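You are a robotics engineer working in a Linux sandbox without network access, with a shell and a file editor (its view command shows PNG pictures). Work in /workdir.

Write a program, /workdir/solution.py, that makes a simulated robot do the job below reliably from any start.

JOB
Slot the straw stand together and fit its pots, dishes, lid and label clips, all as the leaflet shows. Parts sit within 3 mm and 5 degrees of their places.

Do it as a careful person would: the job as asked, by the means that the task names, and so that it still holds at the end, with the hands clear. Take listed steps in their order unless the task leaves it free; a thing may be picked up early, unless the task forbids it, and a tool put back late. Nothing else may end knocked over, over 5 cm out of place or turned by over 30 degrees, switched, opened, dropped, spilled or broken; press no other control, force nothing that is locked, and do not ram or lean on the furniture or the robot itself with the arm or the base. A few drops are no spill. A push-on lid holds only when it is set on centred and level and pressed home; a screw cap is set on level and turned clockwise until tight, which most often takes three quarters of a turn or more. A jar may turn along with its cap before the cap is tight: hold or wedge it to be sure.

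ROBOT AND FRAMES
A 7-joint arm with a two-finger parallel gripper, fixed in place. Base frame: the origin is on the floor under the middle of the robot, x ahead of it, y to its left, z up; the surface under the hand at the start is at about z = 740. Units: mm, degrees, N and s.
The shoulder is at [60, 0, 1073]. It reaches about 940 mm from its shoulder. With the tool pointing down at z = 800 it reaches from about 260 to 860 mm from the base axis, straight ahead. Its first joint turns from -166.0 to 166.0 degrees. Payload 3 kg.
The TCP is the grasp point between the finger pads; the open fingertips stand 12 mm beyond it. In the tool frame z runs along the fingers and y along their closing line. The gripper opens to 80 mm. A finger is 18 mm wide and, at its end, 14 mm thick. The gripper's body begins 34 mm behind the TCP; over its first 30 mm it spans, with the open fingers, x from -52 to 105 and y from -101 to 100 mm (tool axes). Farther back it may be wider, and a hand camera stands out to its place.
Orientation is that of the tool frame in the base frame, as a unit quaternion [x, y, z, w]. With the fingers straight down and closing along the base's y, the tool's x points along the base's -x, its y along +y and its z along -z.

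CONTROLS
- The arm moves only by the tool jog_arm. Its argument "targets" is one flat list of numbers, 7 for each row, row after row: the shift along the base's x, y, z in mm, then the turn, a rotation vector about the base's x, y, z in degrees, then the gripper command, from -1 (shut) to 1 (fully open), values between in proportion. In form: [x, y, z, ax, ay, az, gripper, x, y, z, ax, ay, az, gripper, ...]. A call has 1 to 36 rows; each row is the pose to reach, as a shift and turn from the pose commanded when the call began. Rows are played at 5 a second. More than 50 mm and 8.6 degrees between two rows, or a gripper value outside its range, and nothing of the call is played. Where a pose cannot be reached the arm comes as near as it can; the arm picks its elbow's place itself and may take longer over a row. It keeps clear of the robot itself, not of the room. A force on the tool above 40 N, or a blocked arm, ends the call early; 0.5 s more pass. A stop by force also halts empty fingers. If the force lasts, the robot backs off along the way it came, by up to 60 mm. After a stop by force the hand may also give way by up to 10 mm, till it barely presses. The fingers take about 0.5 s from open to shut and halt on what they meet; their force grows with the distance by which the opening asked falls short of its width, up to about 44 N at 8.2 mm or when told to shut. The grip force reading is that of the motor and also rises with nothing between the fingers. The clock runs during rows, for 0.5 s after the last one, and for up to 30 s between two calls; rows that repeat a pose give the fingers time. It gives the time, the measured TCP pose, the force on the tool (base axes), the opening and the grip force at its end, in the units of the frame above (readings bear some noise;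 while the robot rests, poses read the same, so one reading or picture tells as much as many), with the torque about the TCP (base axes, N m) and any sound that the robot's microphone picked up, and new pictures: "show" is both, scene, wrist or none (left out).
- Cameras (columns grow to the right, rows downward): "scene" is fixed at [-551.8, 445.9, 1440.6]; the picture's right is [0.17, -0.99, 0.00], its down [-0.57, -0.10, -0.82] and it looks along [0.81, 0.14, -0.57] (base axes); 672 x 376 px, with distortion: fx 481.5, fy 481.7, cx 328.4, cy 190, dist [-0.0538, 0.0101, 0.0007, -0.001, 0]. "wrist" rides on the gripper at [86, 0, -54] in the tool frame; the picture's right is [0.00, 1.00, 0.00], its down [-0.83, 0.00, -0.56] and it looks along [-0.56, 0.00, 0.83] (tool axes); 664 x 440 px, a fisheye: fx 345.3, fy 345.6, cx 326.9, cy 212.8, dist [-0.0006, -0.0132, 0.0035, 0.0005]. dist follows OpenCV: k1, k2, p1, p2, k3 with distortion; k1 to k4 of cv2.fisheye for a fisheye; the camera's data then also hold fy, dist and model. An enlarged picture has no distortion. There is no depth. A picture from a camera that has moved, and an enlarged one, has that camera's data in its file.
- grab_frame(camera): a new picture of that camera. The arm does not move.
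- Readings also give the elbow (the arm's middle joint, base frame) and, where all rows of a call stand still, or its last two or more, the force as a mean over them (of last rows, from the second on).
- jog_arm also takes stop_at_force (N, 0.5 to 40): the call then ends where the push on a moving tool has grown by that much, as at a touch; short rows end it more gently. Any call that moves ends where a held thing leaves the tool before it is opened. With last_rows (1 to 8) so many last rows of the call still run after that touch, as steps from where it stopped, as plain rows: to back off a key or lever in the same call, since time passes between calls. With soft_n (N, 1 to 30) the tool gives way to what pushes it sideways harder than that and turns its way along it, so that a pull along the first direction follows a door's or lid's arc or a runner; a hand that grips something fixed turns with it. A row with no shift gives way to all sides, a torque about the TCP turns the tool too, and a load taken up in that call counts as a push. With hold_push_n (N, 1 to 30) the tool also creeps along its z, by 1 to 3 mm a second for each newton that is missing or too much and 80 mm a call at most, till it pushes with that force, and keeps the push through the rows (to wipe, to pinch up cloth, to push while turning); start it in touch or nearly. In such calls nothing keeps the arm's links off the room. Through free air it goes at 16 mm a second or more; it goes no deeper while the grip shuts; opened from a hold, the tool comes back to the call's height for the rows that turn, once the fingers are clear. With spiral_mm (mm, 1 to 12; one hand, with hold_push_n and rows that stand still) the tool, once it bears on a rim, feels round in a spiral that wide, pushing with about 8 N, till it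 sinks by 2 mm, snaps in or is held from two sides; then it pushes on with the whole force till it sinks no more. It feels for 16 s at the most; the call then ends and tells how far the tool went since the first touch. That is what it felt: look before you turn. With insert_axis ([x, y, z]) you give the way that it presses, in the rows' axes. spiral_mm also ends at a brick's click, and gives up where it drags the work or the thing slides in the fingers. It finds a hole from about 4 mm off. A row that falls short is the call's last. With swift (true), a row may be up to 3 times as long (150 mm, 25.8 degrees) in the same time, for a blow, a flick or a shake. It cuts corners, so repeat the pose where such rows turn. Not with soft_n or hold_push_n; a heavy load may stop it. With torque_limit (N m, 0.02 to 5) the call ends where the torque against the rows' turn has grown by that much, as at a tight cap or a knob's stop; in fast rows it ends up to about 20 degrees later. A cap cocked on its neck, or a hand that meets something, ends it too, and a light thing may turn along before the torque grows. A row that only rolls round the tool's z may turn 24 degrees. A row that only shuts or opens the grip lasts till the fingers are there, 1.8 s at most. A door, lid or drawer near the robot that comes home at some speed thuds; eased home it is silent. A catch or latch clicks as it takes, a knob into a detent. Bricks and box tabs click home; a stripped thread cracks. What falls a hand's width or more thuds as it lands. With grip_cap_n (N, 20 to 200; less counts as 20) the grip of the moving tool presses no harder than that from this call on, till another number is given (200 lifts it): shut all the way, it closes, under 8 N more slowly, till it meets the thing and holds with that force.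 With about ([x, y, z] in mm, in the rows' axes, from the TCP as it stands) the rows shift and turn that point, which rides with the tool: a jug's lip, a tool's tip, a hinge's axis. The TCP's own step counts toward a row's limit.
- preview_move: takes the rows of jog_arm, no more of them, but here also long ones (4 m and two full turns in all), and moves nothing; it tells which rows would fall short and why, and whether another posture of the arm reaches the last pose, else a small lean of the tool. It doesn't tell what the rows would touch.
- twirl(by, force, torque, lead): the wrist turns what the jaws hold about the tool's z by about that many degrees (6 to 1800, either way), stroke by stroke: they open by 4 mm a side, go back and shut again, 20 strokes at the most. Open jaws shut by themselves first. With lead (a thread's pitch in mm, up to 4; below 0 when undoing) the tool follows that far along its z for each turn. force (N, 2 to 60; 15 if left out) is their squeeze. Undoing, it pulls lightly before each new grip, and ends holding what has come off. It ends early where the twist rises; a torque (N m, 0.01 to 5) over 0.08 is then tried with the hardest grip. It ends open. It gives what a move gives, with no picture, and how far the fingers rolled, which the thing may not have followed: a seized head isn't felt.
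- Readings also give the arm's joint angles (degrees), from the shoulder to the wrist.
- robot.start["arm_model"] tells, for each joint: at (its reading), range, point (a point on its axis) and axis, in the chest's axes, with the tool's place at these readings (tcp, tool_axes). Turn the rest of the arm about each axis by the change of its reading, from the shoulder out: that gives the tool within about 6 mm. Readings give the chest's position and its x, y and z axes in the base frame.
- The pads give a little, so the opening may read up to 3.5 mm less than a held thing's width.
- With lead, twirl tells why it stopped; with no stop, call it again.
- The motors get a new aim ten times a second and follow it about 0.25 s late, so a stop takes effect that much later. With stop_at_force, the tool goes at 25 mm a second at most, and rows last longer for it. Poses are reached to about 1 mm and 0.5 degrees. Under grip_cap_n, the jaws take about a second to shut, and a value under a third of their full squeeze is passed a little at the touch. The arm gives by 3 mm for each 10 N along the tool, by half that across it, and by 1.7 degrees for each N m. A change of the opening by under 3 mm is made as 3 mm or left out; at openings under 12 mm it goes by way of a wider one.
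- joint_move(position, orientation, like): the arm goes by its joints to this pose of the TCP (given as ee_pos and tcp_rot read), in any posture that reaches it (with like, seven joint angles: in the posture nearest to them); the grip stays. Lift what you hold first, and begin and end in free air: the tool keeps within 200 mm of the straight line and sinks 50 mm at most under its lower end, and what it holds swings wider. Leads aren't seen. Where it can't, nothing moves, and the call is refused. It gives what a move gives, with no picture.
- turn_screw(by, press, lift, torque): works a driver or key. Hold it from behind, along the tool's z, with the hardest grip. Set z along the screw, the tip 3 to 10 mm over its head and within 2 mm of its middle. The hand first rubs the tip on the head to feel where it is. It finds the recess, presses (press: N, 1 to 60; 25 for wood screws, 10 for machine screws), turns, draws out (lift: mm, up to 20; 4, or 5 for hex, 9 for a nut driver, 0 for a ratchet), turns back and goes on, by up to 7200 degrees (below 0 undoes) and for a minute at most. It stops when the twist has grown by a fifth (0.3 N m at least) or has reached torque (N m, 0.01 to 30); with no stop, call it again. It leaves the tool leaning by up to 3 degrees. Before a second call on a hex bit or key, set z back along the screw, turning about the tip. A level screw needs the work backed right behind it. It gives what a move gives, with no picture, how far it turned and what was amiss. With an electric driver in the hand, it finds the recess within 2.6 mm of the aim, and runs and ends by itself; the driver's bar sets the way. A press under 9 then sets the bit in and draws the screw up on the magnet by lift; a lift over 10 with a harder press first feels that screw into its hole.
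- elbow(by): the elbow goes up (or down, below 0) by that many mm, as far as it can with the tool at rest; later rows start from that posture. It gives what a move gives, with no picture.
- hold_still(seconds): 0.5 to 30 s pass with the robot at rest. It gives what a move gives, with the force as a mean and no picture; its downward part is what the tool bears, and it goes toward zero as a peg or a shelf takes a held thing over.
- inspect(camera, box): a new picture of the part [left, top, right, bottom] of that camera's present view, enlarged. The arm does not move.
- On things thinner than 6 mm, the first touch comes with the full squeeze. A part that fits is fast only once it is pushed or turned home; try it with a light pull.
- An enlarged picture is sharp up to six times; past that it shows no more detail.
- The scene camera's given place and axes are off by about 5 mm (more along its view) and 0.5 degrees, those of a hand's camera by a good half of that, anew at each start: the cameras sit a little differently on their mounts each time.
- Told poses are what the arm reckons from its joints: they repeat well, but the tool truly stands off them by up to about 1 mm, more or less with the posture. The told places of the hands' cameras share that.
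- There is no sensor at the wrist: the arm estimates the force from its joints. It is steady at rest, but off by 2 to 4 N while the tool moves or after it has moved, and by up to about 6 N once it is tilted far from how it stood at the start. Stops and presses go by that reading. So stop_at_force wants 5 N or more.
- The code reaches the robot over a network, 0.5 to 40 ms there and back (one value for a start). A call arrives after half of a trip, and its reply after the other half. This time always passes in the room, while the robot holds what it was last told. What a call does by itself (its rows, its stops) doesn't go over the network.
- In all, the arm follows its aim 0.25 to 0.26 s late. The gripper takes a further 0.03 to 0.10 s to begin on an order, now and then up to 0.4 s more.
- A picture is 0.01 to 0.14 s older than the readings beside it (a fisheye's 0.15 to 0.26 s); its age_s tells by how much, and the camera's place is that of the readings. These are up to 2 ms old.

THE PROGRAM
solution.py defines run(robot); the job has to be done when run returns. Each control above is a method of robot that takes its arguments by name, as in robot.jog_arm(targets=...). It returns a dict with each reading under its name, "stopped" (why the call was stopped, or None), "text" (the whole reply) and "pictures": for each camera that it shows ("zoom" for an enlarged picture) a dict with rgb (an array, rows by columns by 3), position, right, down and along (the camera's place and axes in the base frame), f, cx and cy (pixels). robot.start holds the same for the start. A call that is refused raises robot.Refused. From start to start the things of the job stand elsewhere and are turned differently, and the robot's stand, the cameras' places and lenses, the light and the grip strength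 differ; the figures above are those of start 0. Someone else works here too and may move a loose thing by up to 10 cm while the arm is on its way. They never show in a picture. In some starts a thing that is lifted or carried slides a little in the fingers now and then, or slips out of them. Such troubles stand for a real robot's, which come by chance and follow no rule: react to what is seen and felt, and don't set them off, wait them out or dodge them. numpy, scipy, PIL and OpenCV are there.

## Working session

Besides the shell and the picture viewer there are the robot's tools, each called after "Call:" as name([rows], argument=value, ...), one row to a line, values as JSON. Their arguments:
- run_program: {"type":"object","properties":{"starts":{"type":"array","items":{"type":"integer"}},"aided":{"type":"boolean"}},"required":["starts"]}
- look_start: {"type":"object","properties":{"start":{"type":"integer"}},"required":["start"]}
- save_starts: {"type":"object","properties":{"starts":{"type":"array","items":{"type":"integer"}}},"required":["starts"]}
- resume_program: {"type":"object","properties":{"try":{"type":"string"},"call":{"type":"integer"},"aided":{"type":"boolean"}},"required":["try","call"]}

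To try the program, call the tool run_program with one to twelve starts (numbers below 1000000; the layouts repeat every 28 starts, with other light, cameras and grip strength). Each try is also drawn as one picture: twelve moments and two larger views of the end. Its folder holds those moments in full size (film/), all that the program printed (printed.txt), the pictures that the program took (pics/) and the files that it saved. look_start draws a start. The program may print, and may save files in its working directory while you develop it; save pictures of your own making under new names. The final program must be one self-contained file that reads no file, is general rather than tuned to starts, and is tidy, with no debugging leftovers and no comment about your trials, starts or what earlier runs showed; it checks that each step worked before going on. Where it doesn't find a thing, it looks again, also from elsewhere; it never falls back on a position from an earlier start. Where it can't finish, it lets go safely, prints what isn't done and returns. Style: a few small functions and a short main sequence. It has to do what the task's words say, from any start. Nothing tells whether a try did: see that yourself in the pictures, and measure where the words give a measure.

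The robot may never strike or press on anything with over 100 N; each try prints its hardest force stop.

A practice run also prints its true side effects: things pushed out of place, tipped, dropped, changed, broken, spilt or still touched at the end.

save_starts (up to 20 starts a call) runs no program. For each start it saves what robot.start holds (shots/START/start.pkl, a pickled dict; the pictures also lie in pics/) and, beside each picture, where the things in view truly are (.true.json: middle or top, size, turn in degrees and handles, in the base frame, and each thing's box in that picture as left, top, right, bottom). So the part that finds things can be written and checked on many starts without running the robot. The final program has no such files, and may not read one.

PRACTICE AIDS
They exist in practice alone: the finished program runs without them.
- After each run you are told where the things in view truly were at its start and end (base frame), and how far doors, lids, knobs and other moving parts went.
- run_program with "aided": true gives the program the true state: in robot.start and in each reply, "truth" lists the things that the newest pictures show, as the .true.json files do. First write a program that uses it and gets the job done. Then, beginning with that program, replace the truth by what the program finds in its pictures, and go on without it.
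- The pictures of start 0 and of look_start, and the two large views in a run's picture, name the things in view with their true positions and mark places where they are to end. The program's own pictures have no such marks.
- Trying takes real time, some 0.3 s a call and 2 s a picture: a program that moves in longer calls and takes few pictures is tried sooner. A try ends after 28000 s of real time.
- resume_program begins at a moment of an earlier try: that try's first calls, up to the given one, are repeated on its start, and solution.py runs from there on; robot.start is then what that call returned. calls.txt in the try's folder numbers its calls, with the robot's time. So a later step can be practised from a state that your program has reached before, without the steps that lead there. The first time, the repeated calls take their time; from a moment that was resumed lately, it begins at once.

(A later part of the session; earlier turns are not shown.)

```bash
cd /workdir && cat src/c_search.py src/d_arm.py
```

```text
# ---------------------------------------------------------------- searching for things

RANDOM = np.random.default_rng(1)


@lru_cache(maxsize=None)
def sketch(shape, direction):
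    """Eighty points of the outline as it is seen from about this direction."""
    edges = shape.seen_from(shape.middle + 350 * unit(np.array(direction) + 0.05))
    edges = edges[edges[:, 2].any(1)]
    return edges[np.linspace(0, len(edges) - 1, 80).astype(int)]


def evidence(view, colour, known, blur):
    """A map of the edges that border this colour (as doubled angles), without the known things."""
    slopes = [cv2.Sobel(np.log(view.rgb + 20), cv2.CV_32F, *order) / 8 for order in ((1, 0), (0, 1))]
    doubled = ((slopes[0] + 1j * slopes[1]) ** 2).sum(2)
    alike, free = likeness(view.rgb, colour).astype(np.float32), np.ones(doubled.shape, np.float32)
    for thing in known:
        if view.shows(view.placing(thing), thing.shape, -60):
            hull = cv2.convexHull(view.project(apply(view.placing(thing), thing.shape.edges[:, 0])).astype(np.int32))
            cv2.fillConvexPoly(free, hull, 0)
    doubled *= cv2.dilate(alike, np.ones((5, 5))) * cv2.erode(free, np.ones((5, 5))) / (abs(doubled) + 0.03 ** 2)
    edges = cv2.GaussianBlur(np.dstack([doubled.real, doubled.imag, abs(doubled)]).astype(np.float32), (0, 0), blur)
    return np.dstack([edges, cv2.GaussianBlur(alike * free, (0, 0), 1)])


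def scores(shape, poses, maps):
    """How well the shape at each of the poses lies on the edges in the maps of the views."""
    total, count = np.zeros(len(poses)), np.zeros(len(poses))
    for view, image in maps.items():
        placings = inv(CAMERA.world(view)) @ poses
        chosen = np.flatnonzero(view.shows(placings, shape))
        count[chosen] += 1
        for some in np.array_split(chosen, len(chosen) // 2000 + 1) if len(chosen) else ():
            placing = placings[some]
            eyes = np.round(4 * unit(inv(placing)[:, :3, 3] - shape.middle))
            directions, index = np.unique(eyes, axis=0, return_inverse=True)
            point, along, out = np.moveaxis(np.array([sketch(shape, tuple(d)) for d in directions])[index.ravel()], 2, 0)
            pixels, ahead, within = (view.project(apply(placing, p)) for p in (point, point + along, point - 3 * out))
            x, y = np.moveaxis(unit(ahead - pixels), 2, 0)
            found = sample(image, pixels)
            edge = found[..., 0] * (y * y - x * x) - found[..., 1] * 2 * x * y
            total[some] += edge.mean(1) * (0.3 + sample(image, within)[..., 3].mean(1))
    return total / (count + 0.3)


def climb(shape, poses, maps, pivot, spread):
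    """Improves each of the poses by ever smaller random steps about the pivot."""
    for size in 0.75 ** np.arange(8):
        steps = RANDOM.normal(size=(len(poses), 40, 6)) * spread * size * (np.arange(40) > 0)[:, None]
        trials = poses[:, None] @ pivot @ nudge(steps) @ inv(pivot)
        merit = scores(shape, trials.reshape(-1, 4, 4), maps).reshape(len(poses), -1)
        poses = trials[np.arange(len(poses)), merit.argmax(1)]
    return poses[np.argsort(-merit.max(1))]


def distinct(shape, poses, count):
    """The first poses that put the shape at different places."""
    kept = []
    while len(poses) and len(kept) < count:
        kept.append(poses[0])
        shift = norm(apply(poses, shape.corners[::4]) - apply(poses[0], shape.corners[::4]), axis=2)
        poses = poses[shift.mean(1) > 12]
    return np.array(kept)


def candidates(shape, colour, restings, spots, views, known):
    """Likely poses, the best first, of a shape that rests in one of these ways at one of the spots."""
    rough, fine = ({view: evidence(view, colour, known, blur) for view in views} for blur in (3.0, 1.2))
    places = nudge(np.c_[spots, np.full(len(spots), TABLE_Z), np.zeros((len(spots), 3))])
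    hints = np.full((len(views), len(spots)), np.inf)
    for hint, (view, image) in zip(hints, rough.items()):
        placings = inv(CAMERA.world(view)) @ places @ restings[0]
        pixels = view.project(apply(placings, shape.middle[None]))
        busy = sample(cv2.blur(image[..., 2], (int(shape.radius),) * 2), pixels)[:, 0, 0]
        hint[view.shows(placings, shape)] = busy[view.shows(placings, shape)]
    places = places[np.argsort(-np.nan_to_num(hints.min(0), posinf=0))[:1200]]
    found = []
    for resting in restings:
        turns = np.array([frame(yaw=yaw) @ resting for yaw in np.arange(0, 360, np.clip(700 / shape.radius, 6, 14))])
        poses = (places[:, None] @ turns).reshape(-1, 4, 4)
        poses = distinct(shape, poses[np.argsort(-scores(shape, poses, rough))[:1500]], 16)
        found.append(climb(shape, poses, fine, inv(resting), (4, 4, 0, 0, 0, 250 / shape.radius)))
    poses = np.vstack(found)
    poses = distinct(shape, poses[np.argsort(-scores(shape, poses, fine))], 4)
    return poses, scores(shape, poses, fine)


# ---------------------------------------------------------------- the arm

SHOULDER = np.array([60.0, 0.0, 1073.0])
DOWN = frame(pitch=180)


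def raised(pose, height):
    return frame(z=height) @ pose


def to_polar(pose):
    """Radius, bearing and height of the tool, its turn from the bearing, and two angles of lean."""
    offset = pose[:3, 3] - SHOULDER
    _, _, sine, cosine = Rotation.from_matrix((pose @ DOWN)[:3, :3]).as_quat()
    yaw = np.degrees(2 * np.arctan2(sine, cosine))
    lean = difference(DOWN, frame(yaw=-yaw) @ pose)[3:5]
    return np.r_[norm(offset[:2]), heading(offset), pose[2, 3], (yaw - heading(offset) + 135) % 360 - 135, lean]


def from_polar(radius, bearing, height, turn, lean_x=0.0, lean_y=0.0):
    place = frame(*SHOULDER[:2], height, bearing) @ frame(radius, yaw=turn)
    return place @ nudge([0, 0, 0, lean_x, lean_y, 0]) @ DOWN


def wrist_of(pose):
    """Where the wrist is, seen from the shoulder; the arm stretches to 719 mm."""
    tool, outward = pose[:3, 2], unit((pose[:3, 3] - SHOULDER) * (1, 1, 0))
    return pose[:3, 3] - SHOULDER - 207 * tool - 88 * unit(outward - (outward @ tool) * tool)


def within_reach(pose):
    """Whether the arm gets the tool there with its elbow up and its wrist clear of its limits."""
    wrist, tool, outward = wrist_of(pose), pose[:3, 2], unit((pose[:3, 3] - SHOULDER) * (1, 1, 0))
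    stretch = norm(wrist)
    forearm = np.arcsin(wrist[2] / stretch) - np.arccos(min((stretch ** 2 + 47500) / (786 * stretch), 1)) - 0.21
    bend = np.degrees(forearm - np.arctan2(tool[2], tool @ outward))
    return 250 < stretch < 717 and bend > -15 and -100 < to_polar(pose)[3] < 190


def drawn_in(pose):
    """The pose, brought as much nearer as the arm's length asks."""
    excess = max(norm(wrist_of(pose)) - 717, 0)
    return frame(*-excess * unit((pose[:3, 3] - SHOULDER) * (1, 1, 0))) @ pose


def leg(start, end):
    """Poses on a way round the arm's base from one polar place to another, with a halt at the end."""
    change = end - start
    length = norm([change[0], change[2], np.radians(change[1]) * max(start[0], end[0])])
    turn = abs(change[1] + change[3]) + norm(change[4:])
    count = int(max(length / 40, turn / 7.5)) + 1
    return [drawn_in(from_polar(*(start + change * min(k / count, 1)))) for k in range(1, count + 2)]


def straight(start, goal, step):
    """Poses on the straight way from start to goal, with a halt at the end."""
    change, pivot = difference(start, goal), frame(*start[:3, 3])
    count = int(max(norm(change[:3]) / step, norm(change[3:]) / 5)) + 1
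    return [pivot @ nudge(change * min(k / count, 1)) @ inv(pivot) @ start for k in range(1, count + 2)]


class Arm:
    """Moves the hand and takes pictures; HAND.pose follows it."""

    def __init__(self, robot):
        self.robot, self.opening = robot, 80.0
        self.bias = np.eye(4)
        self.read(robot.start)
        self.wide = self.view(robot.start["pictures"]["wrist"])

    def read(self, reply):
        self.reply, self.gap = reply, reply["finger_gap"]
        self.told = frame(*reply["ee_pos"])
        self.told[:3, :3] = Rotation.from_quat(reply["tcp_rot"]).as_matrix()
        HAND.pose = self.told @ self.bias

    def view(self, picture):
        view = View(picture, self.gap)
        self.bias, HAND.pose = inv(self.told) @ view.hand, view.hand
        return view

    def look(self, points=None):
        """The wrist camera's whole picture, or an enlarged one of these points."""
        if points is None:
            return self.view(self.robot.grab_frame(camera="wrist")["pictures"]["wrist"])
        size = np.array(self.wide.rgb.shape[1::-1]) * (1, 0.85)
        pixels = np.clip(self.wide.project(apply(inv(CAMERA.world()), points)), 0, size)
        half = np.clip(np.ptp(pixels, axis=0).max() / 2 + 25, 60, size[1] / 2)
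        middle = np.clip((pixels.min(0) + pixels.max(0)) / 2, half, size - half)
        corners = [int(value) for value in (*(middle - half), *(middle + half))]
        return self.view(self.robot.inspect(camera="wrist", box=corners)["pictures"]["zoom"])

    def follow(self, poses, **options):
        """Moves through the poses; tells why the move was stopped, if it was."""
        for first in range(0, len(poses), 22):
            rows = [[*difference(HAND.pose, pose), self.opening / 40 - 1] for pose in poses[first:first + 22]]
            self.read(self.robot.jog_arm(targets=np.ravel(rows).tolist(), **options))
            if self.reply["stopped"]:
                return self.reply["stopped"]
        return None

    def move(self, poses, **options):
        """Moves through the poses, where nothing should be in the way."""
        stopped = self.follow(poses, **options)
        if stopped:
            raise Mishap(stopped)

    def line(self, goal, step=25.0, **options):
        self.move(straight(HAND.pose, goal, step), **options)

    def travel(self, goal, floor):
        """Goes up till the tool is at floor or higher, across, and down to the goal."""
        stops = [to_polar(HAND.pose), to_polar(goal)]
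        stops[1:1] = [np.r_[stop[:2], max(stop[2], floor), stop[3:]] for stop in stops]
        if abs(stops[0][1] - stops[-1][1]) > 12 or abs(stops[0][3] - stops[-1][3]) > 25:
            stops[2:2] = [np.r_[np.clip(stop[0], 480, 640), stop[1:4], np.clip(stop[4:], -20, 20)] for stop in stops[1:3]]
        self.move([pose for start, end in zip(stops, stops[1:]) if norm(end - start) > 0.5 for pose in leg(start, end)])

    def grip(self, opening):
        """Drives the fingers to this opening, on the spot."""
        self.opening = float(np.clip(opening, 0, 80))
        self.follow([HAND.pose] * 3)
```

```bash
cd /workdir && cat src/e_plan.py src/f_work.py
```

```text
# ---------------------------------------------------------------- the parts and how to hold them

Grip = namedtuple("Grip", "cost pose width squeeze")  # the tool in the part's frame; squeeze < 0 spreads
Plan = namedtuple("Plan", "cost grip goal drop")      # the part is let go by drop above its goal


def grips(spots, closing, width, squeeze=12.0, sides=(0, 180)):
    """Grips at the spots (x, y, z, cost) that lean about the closing line; side 180 has the camera at +x."""
    return [Grip(cost + (lean / 15) ** 2 / 2 + abs(lean) / 20, frame(x, y, z, closing + side, lean) @ DOWN, width, squeeze)
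            for x, y, z, cost in spots for side in sides for lean in range(-50, 51, 10)]


def panel_grips():
    """These, and those of the boards, let the camera see the part's near end."""
    return (grips([(18, 0, 73, 0), (24, 0, 79, 0.5), (36, 0, 84, 1.5)], 0, 8, sides=[180])
            + grips([(-26, 0, 61, 4), (12, 0, 73, 3)], 0, 8, sides=[0]))


def board_grips(height):
    spots = [(x, 0, height - depth, (x - 40) / 10 + cost) for x in (40, 55, 70) for depth, cost in ((8, 0), (3, 1), (0, 2))]
    return grips(spots, 0, 8, sides=[180]) + grips(np.array(spots) * (-1, 1, 1, 1), 0, 8, sides=[0])


def tub_grips(width, height, wall):
    sides = [(x, side * (width - wall) / 2, height - 5, 3 + abs(x) / 10) for side in (1, -1) for x in (0, 18, -18)]
    ends = [(side * (37 - wall / 2), y, height + rise, cost) for side in (1, -1)
            for y, rise, cost in ((0, -5, 4), (3, 2, 6), (-3, 2, 6))]
    inside = [(0, 0, height + rise, cost) for rise, cost in ((-1, 0), (2, 0.5))]
    outside = [(x, 0, height - 10, 2 + abs(x) / 10) for x in (0, 18, -18)]
    return (grips(inside, 90, 45 - 2 * wall, -9) + grips(outside, 0, width)
            + grips(sides, 0, wall) + grips(ends, 90, wall))


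def lid_grips():
    return [grip for closing in range(0, 180, 30)
            for grip in grips([(0, 0, z, abs(closing - 90) / 60 + z / 2 - 13) for z in (26, 28)], closing, 17.4)]


def clip_grips():
    return grips([(x, 0, 28, abs(x) / 8) for x in (0, 16, -16)], 0, 14.6)


class Part(Thing):
    """A part of the stand. Its seat is its place on the base, into which it slides by entry mm."""

    def __init__(self, name, shape, colour, ways, seat, entry, press=0.0):
        super().__init__(name, shape, colour)
        self.grips, self.seat, self.entry, self.press = sorted(ways, key=lambda grip: grip.cost), seat, entry, press
        self.flips = [np.eye(4)] + [frame(yaw=180)] * (name != "panel")


def make_parts():
    """The parts in the leaflet's order. On the base, x is to the right and y to the back."""
    panel, pot, dish = panel_shape(), tub_shape(52, 100, 8, 2.4, 2, 1.0), tub_shape(36, 46, 6, 2.7, 2, 0.2)
    boards = (("tall", 120, 45.5, 54), ("medium", 66, 33.5, -8), ("low", 36, 18.5, -54))
    sides = (("green", -42), ("yellow", 42))
    return ([Part("panel", panel, "brown", panel_grips(), frame(x, 0, 8, 90), 10) for x in (0, -84, 84)]
            + [Part(f"{size} board", board_shape(height, slot), "wood", board_grips(height), frame(0, y, 18), top - 10)
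               for (size, height, slot, y), top in zip(boards, (100, 76, 46))]
            + [Part(f"{colour} pot", pot, colour, tub_grips(52, 100, 2.4), frame(x, 23, 18), 120) for colour, x in sides]
            + [Part("dish", dish, "white", tub_grips(36, 46, 2.7), frame(x, -31, 18), 66) for _, x in sides]
            + [Part("lid", lid_shape(), "brown", lid_grips(), frame(-42, -31, 58), 26, press=20)]
            + [Part(f"{colour} clip", clip_shape(), colour, clip_grips(), frame(x, 54, 126), 12, press=30) for colour, x in sides])


def opening_for(grip):
    return min(grip.width + grip.squeeze, 80)


def clearance(shape, pose, others):
    """How far a shape at this pose stays from the table and the other (shape, pose) pairs, up to 10 mm."""
    points = apply(pose, shape.edges[:, 0])
    least = min(points[:, 2].min() - TABLE_Z, 10)
    for other, place in others:
        local = apply(inv(place), points)
        near = ((local > other.corners.min(0) - 10) & (local < other.corners.max(0) + 10)).all(1)
        if near.any():
            back = apply(inv(pose) @ place, other.edges[:, 0])
            least = min(least, other.distance(local[near]).min(), shape.distance(back).min())
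    return least


def hand_cost(part, grip, pose, others, rise=25):
    """The cost of having the open hand round the part at this pose; infinite where it can't be."""
    tool = pose @ grip.pose
    if not (within_reach(tool) and within_reach(raised(tool, rise))):
        return np.inf
    room = clearance(hand_shape(opening_for(grip), True), tool, [(part.shape, pose)] + others)
    if grip.squeeze < 0:
        room = min(room, clearance(hand_shape(grip.width + 2), tool, others) + 1)
    return max(4.5 - room, 0) / 2 + max(norm(wrist_of(tool)) - 700, 0) / 5 if room > 1.8 else np.inf


def plan_move(part, start, goals, others, drops=(0,)):
    """The best way to take the part from start to one of the goals in one grip, or None."""
    best = Plan(np.inf, None, None, 0)
    for grip in part.grips:
        if grip.cost >= best.cost:
            break
        cost = grip.cost + hand_cost(part, grip, start, others)
        for drop, goal in product(drops, goals):
            if cost + drop / 5 < best.cost:
                total = cost + drop / 5 + hand_cost(part, grip, raised(goal, drop), others, part.entry + 8)
                if total < best.cost:
                    best = Plan(total, grip, goal, drop)
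    return best if best.grip else None


# ---------------------------------------------------------------- the work

ON_TABLE = (np.eye(4), (5, 5, 0.5, 0.1, 0.1, 5))
IN_SEAT = (np.eye(4), (2, 2, 4, 2, 2, 1))


def outline(*things):
    return np.vstack([apply(thing.world(), thing.shape.corners) for thing in things])


def ways_in(part, drop):
    """Ways into a seat, as poses relative to it. A panel goes corner first and up to the groove's end."""
    if part.name != "panel":
        return [[frame(z=part.entry + 6), frame(z=drop or -8)]]
    steps = ((-3, 16, 5), (-3, 4, 5), (1.5, 4, 5), (2.2, 4, 2.5), (3, 4, 0), (3, -8, 0))
    return [[frame(end * (67 + along), 0, height, pitch=end * tip) @ frame(-67 * end) for along, height, tip in steps]
            for end in (1, -1)]


class Bench:
    """The arm and what is known of the things on the table."""

    def __init__(self, robot):
        self.arm, self.parts, self.things = Arm(robot), make_parts(), []
        self.base = Thing("base", base_shape(), "wood")

    def stand(self):
        return [thing for thing in self.things if thing.rides_on(self.base)]

    def others(self, part):
        return [(thing.shape, thing.world()) for thing in self.things if thing is not part]

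    def floor(self, goal):
        """The tool's height from which on the hand and its load pass over everything."""
        held = [thing for thing in self.things if thing.parent is HAND]
        top = outline(*(thing for thing in self.things if thing not in held and thing.name != "leaflet"))[:, 2].max()
        load = np.vstack([hand_shape(80, True).corners] + [apply(thing.pose, thing.shape.corners) for thing in held])
        return top + 25 - min(rotate(pose, load)[:, 2].min() for pose in (HAND.pose, goal))

    def travel(self, goal):
        self.arm.travel(goal, self.floor(goal))

    def calibrate(self):
        """Finds how the camera sits on the hand, from pictures of the base from all sides."""
        radius, bearing = to_polar(self.base.world())[:2]
        views = []
        for height, turn in ((1000, 180), (900, 180), (900, 90), (900, 0), (900, -90)):
            self.travel(from_polar(min(radius, 760), bearing, height, turn))
            views.append(self.arm.look(outline(self.base)))
        freedom = {self.base: ON_TABLE, CAMERA: (np.eye(4), (3, 3, 3, 0.4, 0.4, 0.4))}
        share = fit([self.base], freedom, views, self.things, (6, 5, 4, 3, 2, 1.2, 0.8, 0.5, 0.4, 0.4))
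        note("calibrated", share, difference(LENS, CAMERA.pose), views[2], [self.base], self)  #DBG

    def look_at(self, thing, tool):
        """A picture of the thing from above, with the hand turned like this tool pose."""
        slant = rotate(tool, np.array([-0.4, 0, 0.92]))
        pose = frame(*apply(thing.world(), thing.shape.middle[None])[0] - (tool @ LENS)[:3, 3]) @ tool
        distance = max(2.5 * thing.shape.radius, 170, (pose[2, 3] - self.floor(tool)) / slant[2])
        self.arm.opening = 80
        self.travel(frame(*-distance * slant) @ pose)
        return self.arm.look(outline(thing, self.base if thing.parent else thing))

    def locate(self, part, grip):
        """Measures where a part stands."""
        view = self.look_at(part, part.world() @ grip.pose)
        before = part.world()  #DBG
        share = fit([part], {part: ON_TABLE}, [view], self.things)
        note("located", share, difference(before, part.world()), view, [part], self)  #DBG

    def find_stand(self, view, without=None):
        self.base.pose = frame(*self.base.pose[:2, 3], TABLE_Z, heading(self.base.pose[:, 0]))
        return fit([thing for thing in self.stand() if thing is not without], {self.base: ON_TABLE}, [view], self.things)

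    def pick(self, part, grip):
        """Grips the part and lifts it off."""
        arm, tool = self.arm, part.world() @ grip.pose
        arm.opening = opening_for(grip)
        self.travel(raised(tool, 35))
        arm.line(tool, 8, stop_at_force=10)
        arm.grip(grip.width - grip.squeeze)
        state("gripped", arm)  #DBG
        if abs(arm.gap - grip.width) > 4.5:
            raise Mishap("the fingers missed it")
        part.attach(HAND)
        arm.line(raised(HAND.pose, 25), 8)

    def sight(self, part):
        """Measures, in one picture, how the part sits in the hand and where the stand is."""
        view = self.arm.look(outline(part))
        before = part.pose, self.base.pose  #DBG
        share = fit([part], {part: (inv(part.pose), (2, 0.4, 2, 0.7, 2, 0.7))}, [view], self.things)
        seen = self.find_stand(view)
        note("sighted", [share, seen], np.r_[difference(before[0], part.pose), difference(before[1], self.base.pose)[[0, 1, 2, 5]]], view, [part] + self.stand(), self)  #DBG

    def insert(self, part, seat, drop):
        """Lines the part up over its seat and lowers it in."""
        def tool_at(offset):
            return self.base.world() @ seat @ offset @ inv(part.pose)

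        arm = self.arm
        way = min(ways_in(part, drop), key=lambda way: norm(wrist_of(tool_at(way[0]))))
        self.travel(raised(tool_at(way[0]), max(self.floor(tool_at(way[0])) - tool_at(way[0])[2, 3], 0)))
        self.sight(part)
        for _ in range(3):
            for _ in range(3):
                arm.line(tool_at(way[0]))
                self.sight(part)
                if norm(difference(HAND.pose, tool_at(way[0]))) < 1.5:
                    break
            stops = [HAND.pose] + [tool_at(offset) for offset in way]
            arm.follow([pose for start, end in zip(stops, stops[1:]) for pose in straight(start, end, 4)], stop_at_force=10)
            state("lowered %s" % difference(tool_at(np.eye(4)), HAND.pose).round(2), arm)  #DBG
            if part.press and HAND.pose[2, 3] - tool_at(np.eye(4))[2, 3] < part.entry - 2:
                arm.follow(straight(HAND.pose, tool_at(frame(z=-15)), 3), stop_at_force=part.press)
                state("pressed %s" % difference(tool_at(np.eye(4)), HAND.pose).round(2), arm)  #DBG
            if HAND.pose[2, 3] - tool_at(frame(z=drop))[2, 3] < 2:
                return
            arm.line(raised(HAND.pose, tool_at(way[0])[2, 3] - HAND.pose[2, 3]), 8)
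        raise Mishap("it does not go in")

    def check(self, part, seat):
        tools = [self.base.world() @ frame(yaw=yaw) @ DOWN for yaw in (55, 125)]
        view = self.look_at(part, min(tools, key=lambda tool: abs(to_polar(tool)[3] - 45)))
        seen = self.find_stand(view, part)
        share = fit([part], {part: IN_SEAT}, [view], self.things)
        note("checked", [share, seen], difference(seat, part.pose), view, self.stand(), self)  #DBG

    def install(self, part):
        def plan():
            goals = [self.base.world() @ part.seat @ flip for flip in part.flips]
            return plan_move(part, part.world(), goals, self.others(part), (0, 20, 26) if part.name == "medium board" else (0,))
        way = plan()
        if not way:
            raise Mishap("no way to hold it")
        self.locate(part, way.grip)
        way = plan() or way
        print("==", part.name, way.cost, way.grip.width, to_polar(way.grip.pose)[5], way.grip.pose[:3, 3], way.drop, to_polar(part.world() @ way.grip.pose).round(), to_polar(way.goal @ way.grip.pose).round())  #DBG
        seat = inv(self.base.world()) @ way.goal
        self.pick(part, way.grip)
        self.insert(part, seat, way.drop)
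        self.arm.grip(opening_for(way.grip))
        part.pose, part.parent = seat, self.base
        self.arm.line(drawn_in(raised(HAND.pose, 35)), 10)
        self.check(part, seat)
```

```bash
cd /workdir && for f in tools/mk.sh tools/dbg.py tools/dev.py tools/layouts.py tools/x3.py tools/t4.py tools/t6.py tools/t9.py tools/load.py tools/mont.py; do echo "=== $f"; cat $f; done
```

```text
=== tools/mk.sh
#!/bin/bash
cd /workdir; cat src/*.py "$@" > solution.py; python3 -m py_compile solution.py
=== tools/dbg.py
def draw(view, shown, things, up=1, reach=0.5):
    im = np.clip(view.rgb * (235 / np.percentile(view.rgb, 99.5)), 0, 255).astype(np.uint8)[..., ::-1].copy()
    if up != 1: im = cv2.resize(im, None, fx=up, fy=up, interpolation=cv2.INTER_CUBIC)
    for t in shown:
        E = visible_edges(view, t, things)
        if not len(E): continue
        m = match_edges(view, t, E, reach); e = misses(m)
        px = view.project(apply(view.placing(t), E[:, 0]))
        ok = m.found & (abs(e) < 3 * np.hypot(0.15, 0.4 / m.scale))
        for q, o, f, l in zip(px, ok, m.found, m.outline):
            cv2.circle(im, tuple(int(round(16 * ((v + .5) * up - .5))) for v in q), 22 if l else 12, (255, 0, 0) if o else (0, 0, 255) if f else (255, 0, 255), -1, cv2.LINE_AA, 4)
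    return im
=== tools/dev.py


# ---- development aids
import pickle, time
np.set_printoptions(precision=2, suppress=True, linewidth=200)
COUNT = [0]
def note(tag, share, change, view, shown, bench):
    COUNT[0] += 1
    print('  %3d %s share %s change %s t=%.0f' % (COUNT[0], tag, np.round(share, 2), np.round(change, 2), bench.arm.reply['time_s']), flush=True)
    cv2.imwrite('d%03d_%s.jpg' % (COUNT[0], tag.split()[0]), draw(view, shown, bench.things))
def state(tag, arm):
    r = arm.reply
    print('      ', tag, 'F', r['contact_force'], 'gap', r['finger_gap'], 'j', np.round(r['joint angles']).astype(int).tolist(), (r['stopped'] or '')[:60], [l for l in r['text'].split('\n') if 'sound' in l or 'heard' in l or 'micro' in l], flush=True)
=== tools/layouts.py
import json
NAMES={'cross panel':'panel','tall slotted board':'tall board','medium slotted board':'medium board','low slotted board':'low board','green straw pot':'green pot','yellow straw pot':'yellow pot','sugar dish':'dish','dish lid':'lid','green label clip':'green clip','yellow label clip':'yellow clip','stand base':'base','panel rest':'panel rest','board rest':'board rest','leaflet':'leaflet'}
def truth_poses(items):
    out={}
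    seen=set()
    for t in items:
        if t['name'] not in NAMES: continue
        k=(t['name'],tuple(t['centre']))
        if k in seen: continue
        seen.add(k); n=NAMES[t['name']]
        out.setdefault(n,[]).append(frame(*t['centre'][:2],t['foot_top_z'][0],t['yaw']+(90 if n=='panel' else 0)))
    if 'panel rest' not in out and len(out.get('panel',[]))==3: out['panel rest']=[frame(*np.mean([p[:2,3] for p in out['panel']],0),740,heading(out['panel'][0][:,0]))]
    if 'board rest' not in out and 'medium board' in out: out['board rest']=[frame(z=-8)@out['medium board'][0]]
    return out
def layout(s):
    items=[]
    for f in glob.glob(f'/workdir/shots/{s}/pics/*.true.json'):
        J=json.load(open(f)); items+=J if isinstance(J,list) else J.get('things',J)
    return truth_poses(items)
=== tools/x3.py
def run(robot):
    bench = Bench(robot); arm = bench.arm
    sc = robot.start['pictures']['scene']; o, a = np.array(sc['position']), np.array(sc['along'])
    mid = heading(o + a * (TABLE_Z - o[2]) / a[2] - SHOULDER)
    items = list(robot.start['truth']); pics = []
    for d in range(-48, 49, 16):
        arm.travel(from_polar(620, mid + d + 5, 1100, 90, 0, 24), 1050)
        r = robot.grab_frame(camera='wrist'); items += r['truth']; pics.append(r['pictures']['wrist'])
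    pickle.dump({'pics': pics, 'truth': items}, open('survey.pkl', 'wb'))
    T = truth_poses(items)
    bench.base.pose = T["base"][0]
    for p in bench.parts: p.pose = T[p.name].pop(0)
    bench.things = [bench.base] + bench.parts + [Thing(n, rest_shape(), 'black', T[n][0]) for n in ('panel rest', 'board rest')]
    c0 = cost_of(bench); bench.base.pose = bench.base.pose @ frame(yaw=180)
    if cost_of(bench) > c0: bench.base.pose = bench.base.pose @ frame(yaw=180)
    bench.calibrate()
    for p in bench.parts:
        try: bench.install(p)
        except Mishap as e:
            print('MISHAP', p.name, e)
            if p.parent is HAND: return
def cost_of(bench):
    P = {p: p.pose for p in bench.parts}; total = 0
    for p in bench.parts:
        w = plan_move(p, p.pose, [bench.base.pose @ p.seat @ f for f in p.flips], bench.others(p), (0, 26) if p.name == "medium board" else (0,))
        total += w.cost if w else 30
        p.pose = bench.base.pose @ p.seat
    for p in P: p.pose = P[p]
    return total
=== tools/t4.py
exec(open('tools/load.py').read()); exec(open('tools/layouts.py').read())
PARTS={p.name:p for p in make_parts()}
SH={n:(p.shape,p.colour) for n,p in PARTS.items()}; SH['base']=(base_shape(),'wood'); SH['panel rest']=SH['board rest']=(rest_shape(),'black')
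def truth_things(items):
    T=truth_poses(items)
    return [Thing(n,*SH[n],pose=P) for n in T if n in SH for P in T[n]]
if __name__=='__main__':
  im=np.full((800,1600,3),255,np.uint8)
  for k in range(-4,5):
    for o in (0,800):
        cv2.line(im,(o+300+k*100,0),(o+300+k*100,800),(200,200,200) if k else (0,0,0)); cv2.line(im,(o,300+k*100),(o+800,300+k*100),(200,200,200) if k else (0,0,0))
  col={'wood':(0,140,255),'brown':(20,50,140),'green':(0,160,0),'yellow':(0,220,220),'white':(255,200,0),'black':(0,0,0)}
  rng=np.random.default_rng(0)
  for f in sorted(glob.glob('runs/007*/log.pkl')):
    L=pickle.load(open(f,'rb')); th=truth_things([t for m in [L['start']]+L['survey'] for t in m['truth']])
    gs=[]
    for m in L['survey'][1:5]:
        v=View(m['pictures']['wrist'],80)
        g=np.median(v.rgb[20:280,200:460].reshape(-1,3),0); gs.append(g)
        for t in th:
            P=np.vstack([rng.dirichlet(np.ones(len(s))*.5,12)@s for s in t.shape.solids]); P=P[rng.permutation(len(P))[:25]]
            P=t.shape.middle+(P-t.shape.middle)*0.8
            q=apply(v.placing(t),P); px=v.project(q); ok=v.inside(px)&~v.hidden(q,[o for o in th if o is not t])
            if not ok.any(): continue
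            c=np.log((sample(v.rgb,px[ok][:,None])[:,0]+3)/(g+3))
            cl=col[t.colour] if t.name!='lid' else (255,0,255)
            for r,gg,b in c:
                cv2.circle(im,(int(300+200*(r-gg)),int(300+200*(gg-b))),1,cl,-1); cv2.circle(im,(int(1100+200*(r-b)),int(300-200*gg)),1,cl,-1)
    print(f,np.array(gs).round().tolist())
  cv2.imwrite('pics/m2.png',im)
=== tools/t6.py
exec(open('tools/load.py').read()); exec(open('tools/layouts.py').read())
parts=make_parts(); BS=base_shape(); RS=rest_shape()
for s in map(int,sys.argv[1:]):
    T=layout(s)
    for flip in (0,180):
        t0=time.time()
        B=T['base'][0]@frame(yaw=flip); cnt={}; P={}
        for p in parts:
            k=cnt.get(p.name,0); cnt[p.name]=k+1
            if k<len(T.get(p.name,[])): P[p]=T[p.name][k]
        out=[]
        for p in parts:
            if p not in P: out.append('missing'); P[p]=B@p.seat; continue
            others=[(BS,B)]+[(RS,T[r][0]) for r in('panel rest','board rest')]+[(q.shape,P[q]) for q in P if q is not p]
            pl=plan_move(p,P[p],[B@p.seat@f for f in p.flips],others,(0,20,26) if p.name=='medium board' else (0,))
            out.append('%4.1f%s'%(pl.cost,'d' if pl.drop else ' ') if pl else ' --- ' if any(hand_cost(p,g,P[p],others)<99 for g in p.grips) else ' XXX ')
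            P[p]=B@p.seat
        print('%2d %3d'%(s,flip),'r%.0f front%4.0f'%(to_polar(B)[0],(heading(B[:,1])-to_polar(B)[1]+180)%360-180),' '.join(out),'%.0fs'%(time.time()-t0),flush=True)
=== tools/t9.py
__name__='x'; exec(open('tools/t4.py').read())
P=PARTS
def kit(items): return Shape([apply(pose,s) for sh,pose in items for s in sh.solids])
KITS={'board rest':(kit([(P[n+' board'].shape,frame(0,y,8)) for n,y in(('low',-52),('medium',0),('tall',52))]),'wood'),'panel rest':(kit([(P['panel'].shape,frame(0,y,8)) for y in(-52,0,52)]),'brown')}
for f in sorted(glob.glob('runs/007*/log.pkl'))[int(sys.argv[1])::2]:
    L=pickle.load(open(f,'rb')); T=truth_poses([t for m in [L['start']]+L['survey'] for t in m['truth']])
    views=[View(m['pictures']['wrist'],80) for m in L['survey']]
    View.cast=chroma(np.median(np.vstack([v.rgb[20:280,200:460].reshape(-1,3) for v in views]),0))
    mid=to_polar(T['base'][0])[1]
    g=np.mgrid[-500:1300:10,-900:1300:10].reshape(2,-1).T.astype(float); o=g-SHOULDER[:2]
    spots=g[(abs(norm(o,axis=1)-630)<330)&(abs(heading(o.T)-mid)<62)]
    far=g[(abs(norm(o,axis=1)-980)<200)&(abs(heading(o.T)-mid)<62)]; SH['leaflet']=(leaflet_shape(),'white'); T['leaflet']=[frame(454,821,740,49)@frame(-30)]
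    known=[]; out=[]; t0=time.time()
    for n in ('leaflet','board rest','panel rest','base','green pot','yellow pot','lid','green clip','yellow clip','dish','dish'):
        sh,c=KITS.get(n) or SH[n]
        C,sc=candidates(sh,c,[np.eye(4)],far if n=='leaflet' else spots,views,known); res=[]
        for p in C:
            t=Thing(n,sh,c,p); s=fit([t],{t:(np.eye(4),(5,5,.5,.1,.1,5))},[v for v in views if v.shows(v.placing(t),sh)],known,(6,4,3,2))
            d=min((difference(Q@F,t.pose) for Q in T[n] for F in (np.eye(4),frame(yaw=180))[:1 if 'rest' in n else 2]),key=norm)
            res.append((s,t,norm(d[:2]),d[5]))
        b=res[0]; known.append(b[1])
        wrong=max([r[0] for r in res if r[2]>10 or abs(r[3])>10],default=0)
        ws=max([x for x,r in zip(sc,res) if r[2]>14 or abs(r[3])>10],default=0); out.append('%s %.2f(%.2f) %.2f(%.2f) %.0f'%(n[:1]+n[-3:],sc[0],ws,b[0],wrong,b[2]))
    print(f[9:17],' | '.join(out),'%.0fs'%(time.time()-t0),flush=True)
    mont([draw(v,known[:1],known) for v in views[1:3]],1,'/tmp/l%s.png'%f[14:16].strip('/'))
=== tools/load.py
import glob, sys, pickle, time
sys.path.insert(0, '/workdir/tools')
from mont import mont
for _f in sorted(glob.glob('/workdir/src/*.py')) + ['/workdir/tools/dbg.py']:
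    exec(compile(open(_f).read(), _f, 'exec'))
np.set_printoptions(precision=2, suppress=True, linewidth=200)
=== tools/mont.py
import sys, cv2, numpy as np
def mont(files, cols, out, scale=1):
    ims=[cv2.imread(f) if isinstance(f,str) else f for f in files]
    h=max(i.shape[0] for i in ims); w=max(i.shape[1] for i in ims)
    rows=(len(ims)+cols-1)//cols
    M=np.zeros((rows*h,cols*w,3),np.uint8)
    for k,i in enumerate(ims):
        M[k//cols*h:k//cols*h+i.shape[0],k%cols*w:k%cols*w+i.shape[1]]=i
    if scale!=1: M=cv2.resize(M,None,fx=scale,fy=scale,interpolation=cv2.INTER_AREA if scale<1 else cv2.INTER_CUBIC)
    cv2.imwrite(out,M)
if __name__=='__main__':
    mont(sys.argv[3:],int(sys.argv[2]),sys.argv[1])
```

View /workdir/runs/011_start3/film.png

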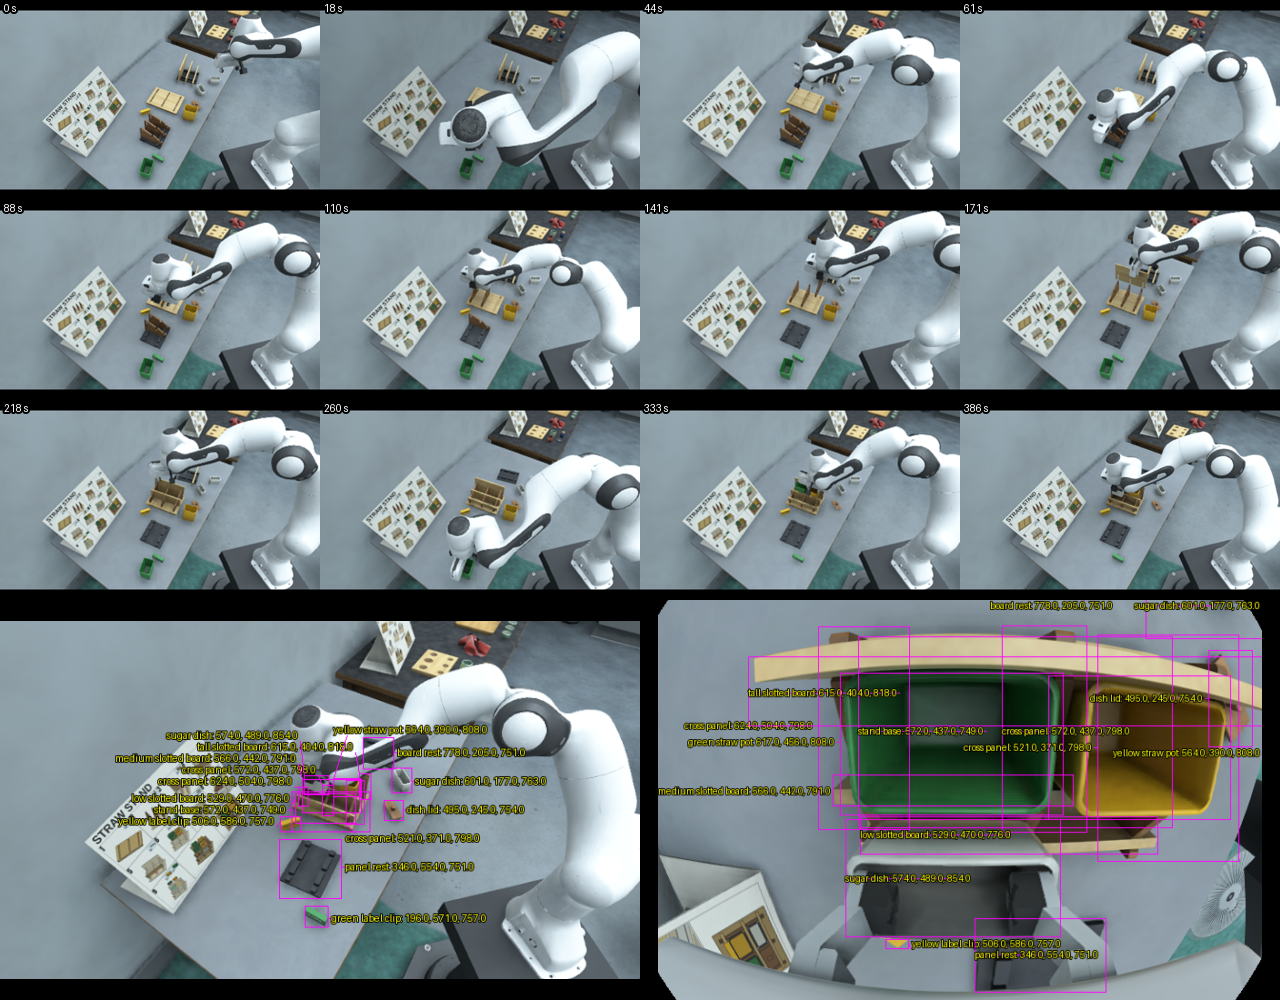

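```bash
cd /workdir && cat runs/011_start3/printed.txt | cut -c1-220 | head -150; ls runs/011_start3 | head -80; head -30 runs/011_start3/calls.txt; wc -l runs/011_start3/calls.txt
```

```text
    1 calibrated share 0.89 change [ 5.35  1.5  -8.52  0.23 -0.29 -0.19] t=44
    2 located share 1.0 change [ 0.29 -1.67 -0.02 -0.02  0.01  0.24] t=54
== panel 0.0 8 0.0 [18.  0. 73.] 0 [651.  67. 821. 165.   0.  -0.] [678.  38. 821. 104.   0.   0.]
       gripped F [1.6, 0.3, 1.6] gap 8.0 j [27, 49, 45, 101, -45, 49, -139]  []
    3 sighted share [0.98 0.86] change [-0.42 -0.01  0.39  0.2  -0.15  0.94  0.09 -0.42 -0.76 -0.03] t=67
    4 sighted share [0.95 0.89] change [ 0.13  0.14  0.04  0.02  0.08 -0.14 -0.42 -0.19  0.77  0.02] t=69
       lowered [-2.5   3.48 -0.51  0.04 -0.33 -0.01] F [0.9, -0.2, 1.0] gap 8.0 j [13, 46, 30, 95, -30, 47, -86] stopped in row 19: the force on the tool changed by as much  []
    5 checked share [0.94 0.85] change [-0.32 -0.48 -0.08  0.1  -0.05  0.1 ] t=83
    6 located share 0.96 change [ 0.26 -2.23  0.09 -0.03  0.02  0.28] t=91
== panel 0.0 8 0.0 [18.  0. 73.] 0 [639.  62. 821. 170.   0.  -0.] [759.  40. 821. 102.   0.   0.]
       gripped F [1.9, -1.1, 1.3] gap 7.8 j [22, 48, 46, 103, -45, 49, -144]  []
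    7 sighted share [1.   0.86] change [ 0.01  0.24  0.31  0.02  0.01  0.05 -0.18 -0.79 -0.81 -0.01] t=104
    8 sighted share [0.97 0.87] change [ 0.18  0.12  0.03 -0.    0.06 -0.1  -0.64  1.17  0.25  0.07] t=106
       lowered [-2.09  2.13  0.47 -0.26 -0.07  0.53] F [0.9, -0.6, 0.8] gap 8.0 j [22, 61, 30, 67, -30, 60, -90] stopped in row 21: the force on the tool changed by as much  []
    9 checked share [0.91 0.93] change [-0.25 -0.54 -0.49  0.06 -0.02 -0.  ] t=121
   10 located share 1.0 change [-0.19 -1.78 -0.   -0.02  0.01  0.25] t=130
== panel 0.0 8 0.0 [18.  0. 73.] 0 [633.  58. 821. 175.   0.  -0.] [596.  37. 821. 106.   0.   0.]
       gripped F [1.4, -1.7, 1.9] gap 8.0 j [16, 47, 45, 105, -45, 47, -148]  []
   11 sighted share [1.   0.84] change [-0.3  -0.07  0.42  0.12 -0.05  0.03 -0.34  0.18 -0.27  0.12] t=141
   12 sighted share [0.98 0.98] change [-0.    0.01 -0.07 -0.   -0.04 -0.02 -1.3   0.05 -0.26 -0.13] t=143
       lowered [-2.22  2.13  0.07  0.04  0.27 -0.43] F [0.5, -1.8, 3.2] gap 8.0 j [4, 36, 33, 115, -31, 38, -85] stopped in row 20: the force on the tool changed by as much  []
   13 checked share [0.94 0.87] change [-0.05 -0.49  0.04  0.08 -0.17  0.25] t=156
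   14 located share 1.0 change [-0.31 -1.67 -0.09 -0.03  0.01  0.45] t=159
== tall board 0.0 8 0.0 [-40.   0. 112.] 0 [761.  21. 860. -53.  -0.  -0.] [647.  35. 870.  18.  -0.   0.]
       gripped F [1.9, -0.5, 2.5] gap 8.0 j [17, 53, 6, 68, -6, 59, 56]  []
   15 sighted share [0.98 0.88] change [-0.13  0.62  0.1   0.08 -0.05 -0.3   0.55 -0.59 -0.03 -0.17] t=172
   16 sighted share [0.99 0.87] change [-0.05  0.07 -0.17 -0.01 -0.04 -0.05 -0.23 -0.06 -0.4   0.  ] t=173
       lowered [ 0.46  0.88 -0.03  0.26 -0.01 -0.07] F [1.5, -0.2, -0.6] gap 8.0 j [15, 33, 21, 105, -16, 44, -7] stopped in row 8: the force on the tool changed by as much a []
   17 checked share [0.98 0.9 ] change [-0.08  0.28 -0.77  0.28 -0.24 -0.01] t=187
   18 located share 0.99 change [-0.26 -1.08 -0.04 -0.   -0.01  0.64] t=194
== medium board 6.709734443109373 8 0.0 [40.  0. 63.] 26 [773.  14. 811. 134.  -0.   0.] [631.  40. 820.  12.   0.  -0.]
       gripped F [0.1, -0.8, 2.5] gap 7.8 j [1, 64, 22, 59, -22, 61, -125]  []
   19 sighted share [0.98 0.9 ] change [-0.93  0.25  0.48  0.05  0.15 -0.09 -0.49  1.43  0.4   0.05] t=207
   20 sighted share [1.   0.92] change [-0.03  0.09 -0.03 -0.02 -0.02 -0.04  0.49 -0.39  0.17  0.  ] t=208
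       lowered [-0.07  0.37 25.76 -0.11  0.12  0.17] F [-0.3, 1.9, 1.6] gap 7.8 j [22, 33, 20, 109, -15, 40, -3]  []
   21 checked share [0.98 0.82] change [-0.1   0.1  -1.08  0.29 -0.15  0.06] t=218
   22 located share 0.97 change [-0.99 -2.28 -0.02 -0.    0.    0.59] t=225
== low board 2.194371012208876 8 0.0 [40.  0. 33.] 0 [736.  11. 781. 137.   0.   0.] [702.  45. 791. 187.   0.   0.]
       gripped F [0.4, -0.3, 2.0] gap 7.4 j [-4, 58, 21, 75, -23, 51, -126]  []
   23 sighted share [0.93 0.91] change [ 0.13  0.34  0.3   0.24  0.14 -0.29 -0.62 -0.08  0.42 -0.11] t=238
   24 sighted share [1.   0.82] change [ 0.09  0.07 -0.06  0.    0.05 -0.06  0.92  0.32  0.79  0.08] t=240
       lowered [-0.84  0.2  -1.19  0.24 -0.09 -0.14] F [1.2, -0.8, 1.7] gap 7.4 j [17, 56, 36, 86, -40, 51, -166] stopped in row 16: the force on the tool changed by as much  []
   25 checked share [0.99 0.83] change [-0.13  0.2  -2.03  0.32  0.31  0.17] t=257
   26 located share 0.8 change [ 0.4  -0.62 -0.42 -0.07  0.03 -0.3 ] t=260
== green pot 0.37062554085228605 40.2 0.0 [ 0.  0. 99.] 0 [644.  83. 839. -22.  -0.   0.] [718.  39. 858. 103.  -0.   0.]
       gripped F [1.6, -0.1, 0.5] gap 41.0 j [60, 37, 24, 106, -22, 42, 36]  []
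   27 sighted share [0.77 0.76] change [-0.49  1.4  -0.31 -0.5   0.81 -0.16 -0.35  0.52 -0.44 -0.02] t=278
   28 sighted share [0.88 0.75] change [-0.22 -0.87  0.29  0.65 -0.71 -0.1   0.08 -0.58  0.03 -0.14] t=279
       lowered [-0.15  0.7  -0.34 -0.22 -0.14  0.06] F [0.7, -1.6, 2.7] gap 41.0 j [20, 48, 24, 83, -22, 54, -91] stopped in row 15: the force on the tool changed by as much  []
   29 checked share [0.87 0.93] change [ 1.    0.96  0.2   0.07 -0.48 -0.06] t=298
   30 located share 0.73 change [-0.4  -2.26 -0.29 -0.01 -0.03 -0.15] t=305
== yellow pot 0.4177928883811539 40.2 0.0 [ 0.  0. 99.] 0 [480.  43. 839. 106.  -0.   0.] [637.  38. 858. -75.   0.   0.]
       gripped F [2.0, -0.4, 1.1] gap 41.0 j [18, 15, 23, 141, -14, 26, -96]  []
   31 sighted share [0.84 0.88] change [-0.55 -0.1   0.52  0.28  1.3  -0.16  0.47 -0.88 -0.4   0.18] t=323
   32 sighted share [0.88 0.9 ] change [ 0.01 -0.23  0.01  0.18  0.03  0.01 -0.43 -0.1  -0.08 -0.15] t=325
       lowered [ 1.01  0.31 -0.73 -0.08  0.24 -0.34] F [-1.2, -2.0, 3.0] gap 41.0 j [27, 32, 12, 108, -11, 41, 83] stopped in row 15: the force on the tool changed by as much  []
   33 checked share [0.74 0.86] change [ 1.65  1.9   0.75  1.36 -1.35 -0.58] t=339
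   34 located share 0.97 change [ 0.09 -2.18 -0.29  0.    0.04  0.55] t=342
== dish 4.645792444717692 39.6 20.0 [ 0.  0. 48.] 0 [615.   3. 788. -16.  -0.  20.] [708.  44. 807.  99.  -0.  20.]
       gripped F [1.3, 0.0, 0.4] gap 40.9 j [-5, 45, 9, 93, -1, 62, 15]  []
   35 sighted share [0.8  0.85] change [ 2.96  0.21  1.2  -0.19  5.67 -0.12  0.91 -0.93  0.03  0.14] t=362
   36 sighted share [0.85 0.77] change [ 2.1   0.23 -0.74 -0.13  1.1   0.04 -0.92 -0.   -1.21  0.02] t=364
   37 sighted share [0.83 0.84] change [ 0.3  -0.01 -0.12 -0.01  0.11 -0.01 -0.57  1.18  0.52 -0.43] t=365
   38 sighted share [0.83 0.8 ] change [-1.04  0.07  0.36 -0.06 -0.51 -0.03 -0.22  0.56 -0.27  0.02] t=366
       lowered [ 1.11  0.33 34.35  0.12  0.23  0.23] F [1.3, -2.9, 1.2] gap 40.9 j [21, 49, 32, 87, -46, 56, -71] stopped in row 15: the force on the tool changed by as much  []
   39 sighted share [0.81 0.8 ] change [-2.15  0.22  0.78 -0.08 -1.06 -0.14  0.71 -0.99  0.12  0.38] t=372
   40 sighted share [0.84 0.77] change [ 0.36  0.3  -0.13 -0.06  0.19 -0.06 -0.61  0.35 -0.03 -0.3 ] t=374
       lowered [ 0.24  0.8  33.35 -0.27  0.07  0.29] F [1.5, -1.5, 1.5] gap 40.9 j [22, 49, 31, 87, -46, 56, -70] stopped in row 15: the force on the tool changed by as much  []
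   41 sighted share [0.84 0.78] change [ 0.15  0.18 -0.07 -0.04  0.05 -0.04  1.05 -0.9   0.97  0.25] t=380
       lowered [-0.01  0.95 32.58  0.01  0.19 -0.03] F [-0.2, -0.9, 0.8] gap 40.9 j [22, 49, 30, 87, -46, 55, -70] stopped in row 15: the force on the tool changed by as much  []
MISHAP dish it does not go in
calls.txt
d001_calibrated.jpg
d002_located.jpg
d003_sighted.jpg
d004_sighted.jpg
d005_checked.jpg
d006_located.jpg
d007_sighted.jpg
d008_sighted.jpg
d009_checked.jpg
d010_located.jpg
d011_sighted.jpg
d012_sighted.jpg
d013_checked.jpg
d014_located.jpg
d015_sighted.jpg
d016_sighted.jpg
d017_checked.jpg
d018_located.jpg
d019_sighted.jpg
d020_sighted.jpg
d021_checked.jpg
d022_located.jpg
d023_sighted.jpg
d024_sighted.jpg
d025_checked.jpg
d026_located.jpg
d027_sighted.jpg
d028_sighted.jpg
d029_checked.jpg
d030_located.jpg
d031_sighted.jpg
d032_sighted.jpg
d033_checked.jpg
d034_located.jpg
d035_sighted.jpg
d036_sighted.jpg
d037_sighted.jpg
d038_sighted.jpg
d039_sighted.jpg
d040_sighted.jpg
d041_sighted.jpg
film
film.png
pics
printed.txt
solution.py
survey.pkl
1 4.9 s jog_arm
2 5.0 s grab_frame
3 7.5 s jog_arm
4 7.6 s grab_frame
5 10.1 s jog_arm
6 10.2 s grab_frame
7 12.9 s jog_arm
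8 12.9 s grab_frame
9 15.5 s jog_arm
10 15.5 s grab_frame
11 18.1 s jog_arm
12 18.1 s grab_frame
13 20.6 s jog_arm
14 20.7 s grab_frame
15 27.5 s jog_arm
16 27.6 s inspect
17 29.3 s jog_arm
18 29.4 s inspect
19 34.3 s jog_arm
20 34.4 s inspect
21 39.3 s jog_arm
22 39.4 s inspect
23 44.4 s jog_arm
24 44.4 s inspect
25 49.6 s jog_arm
26 54.4 s jog_arm
27 54.4 s inspect
28 56.0 s jog_arm
29 58.2 s jog_arm
30 59.5 s jog_arm
192 runs/011_start3/calls.txt
```

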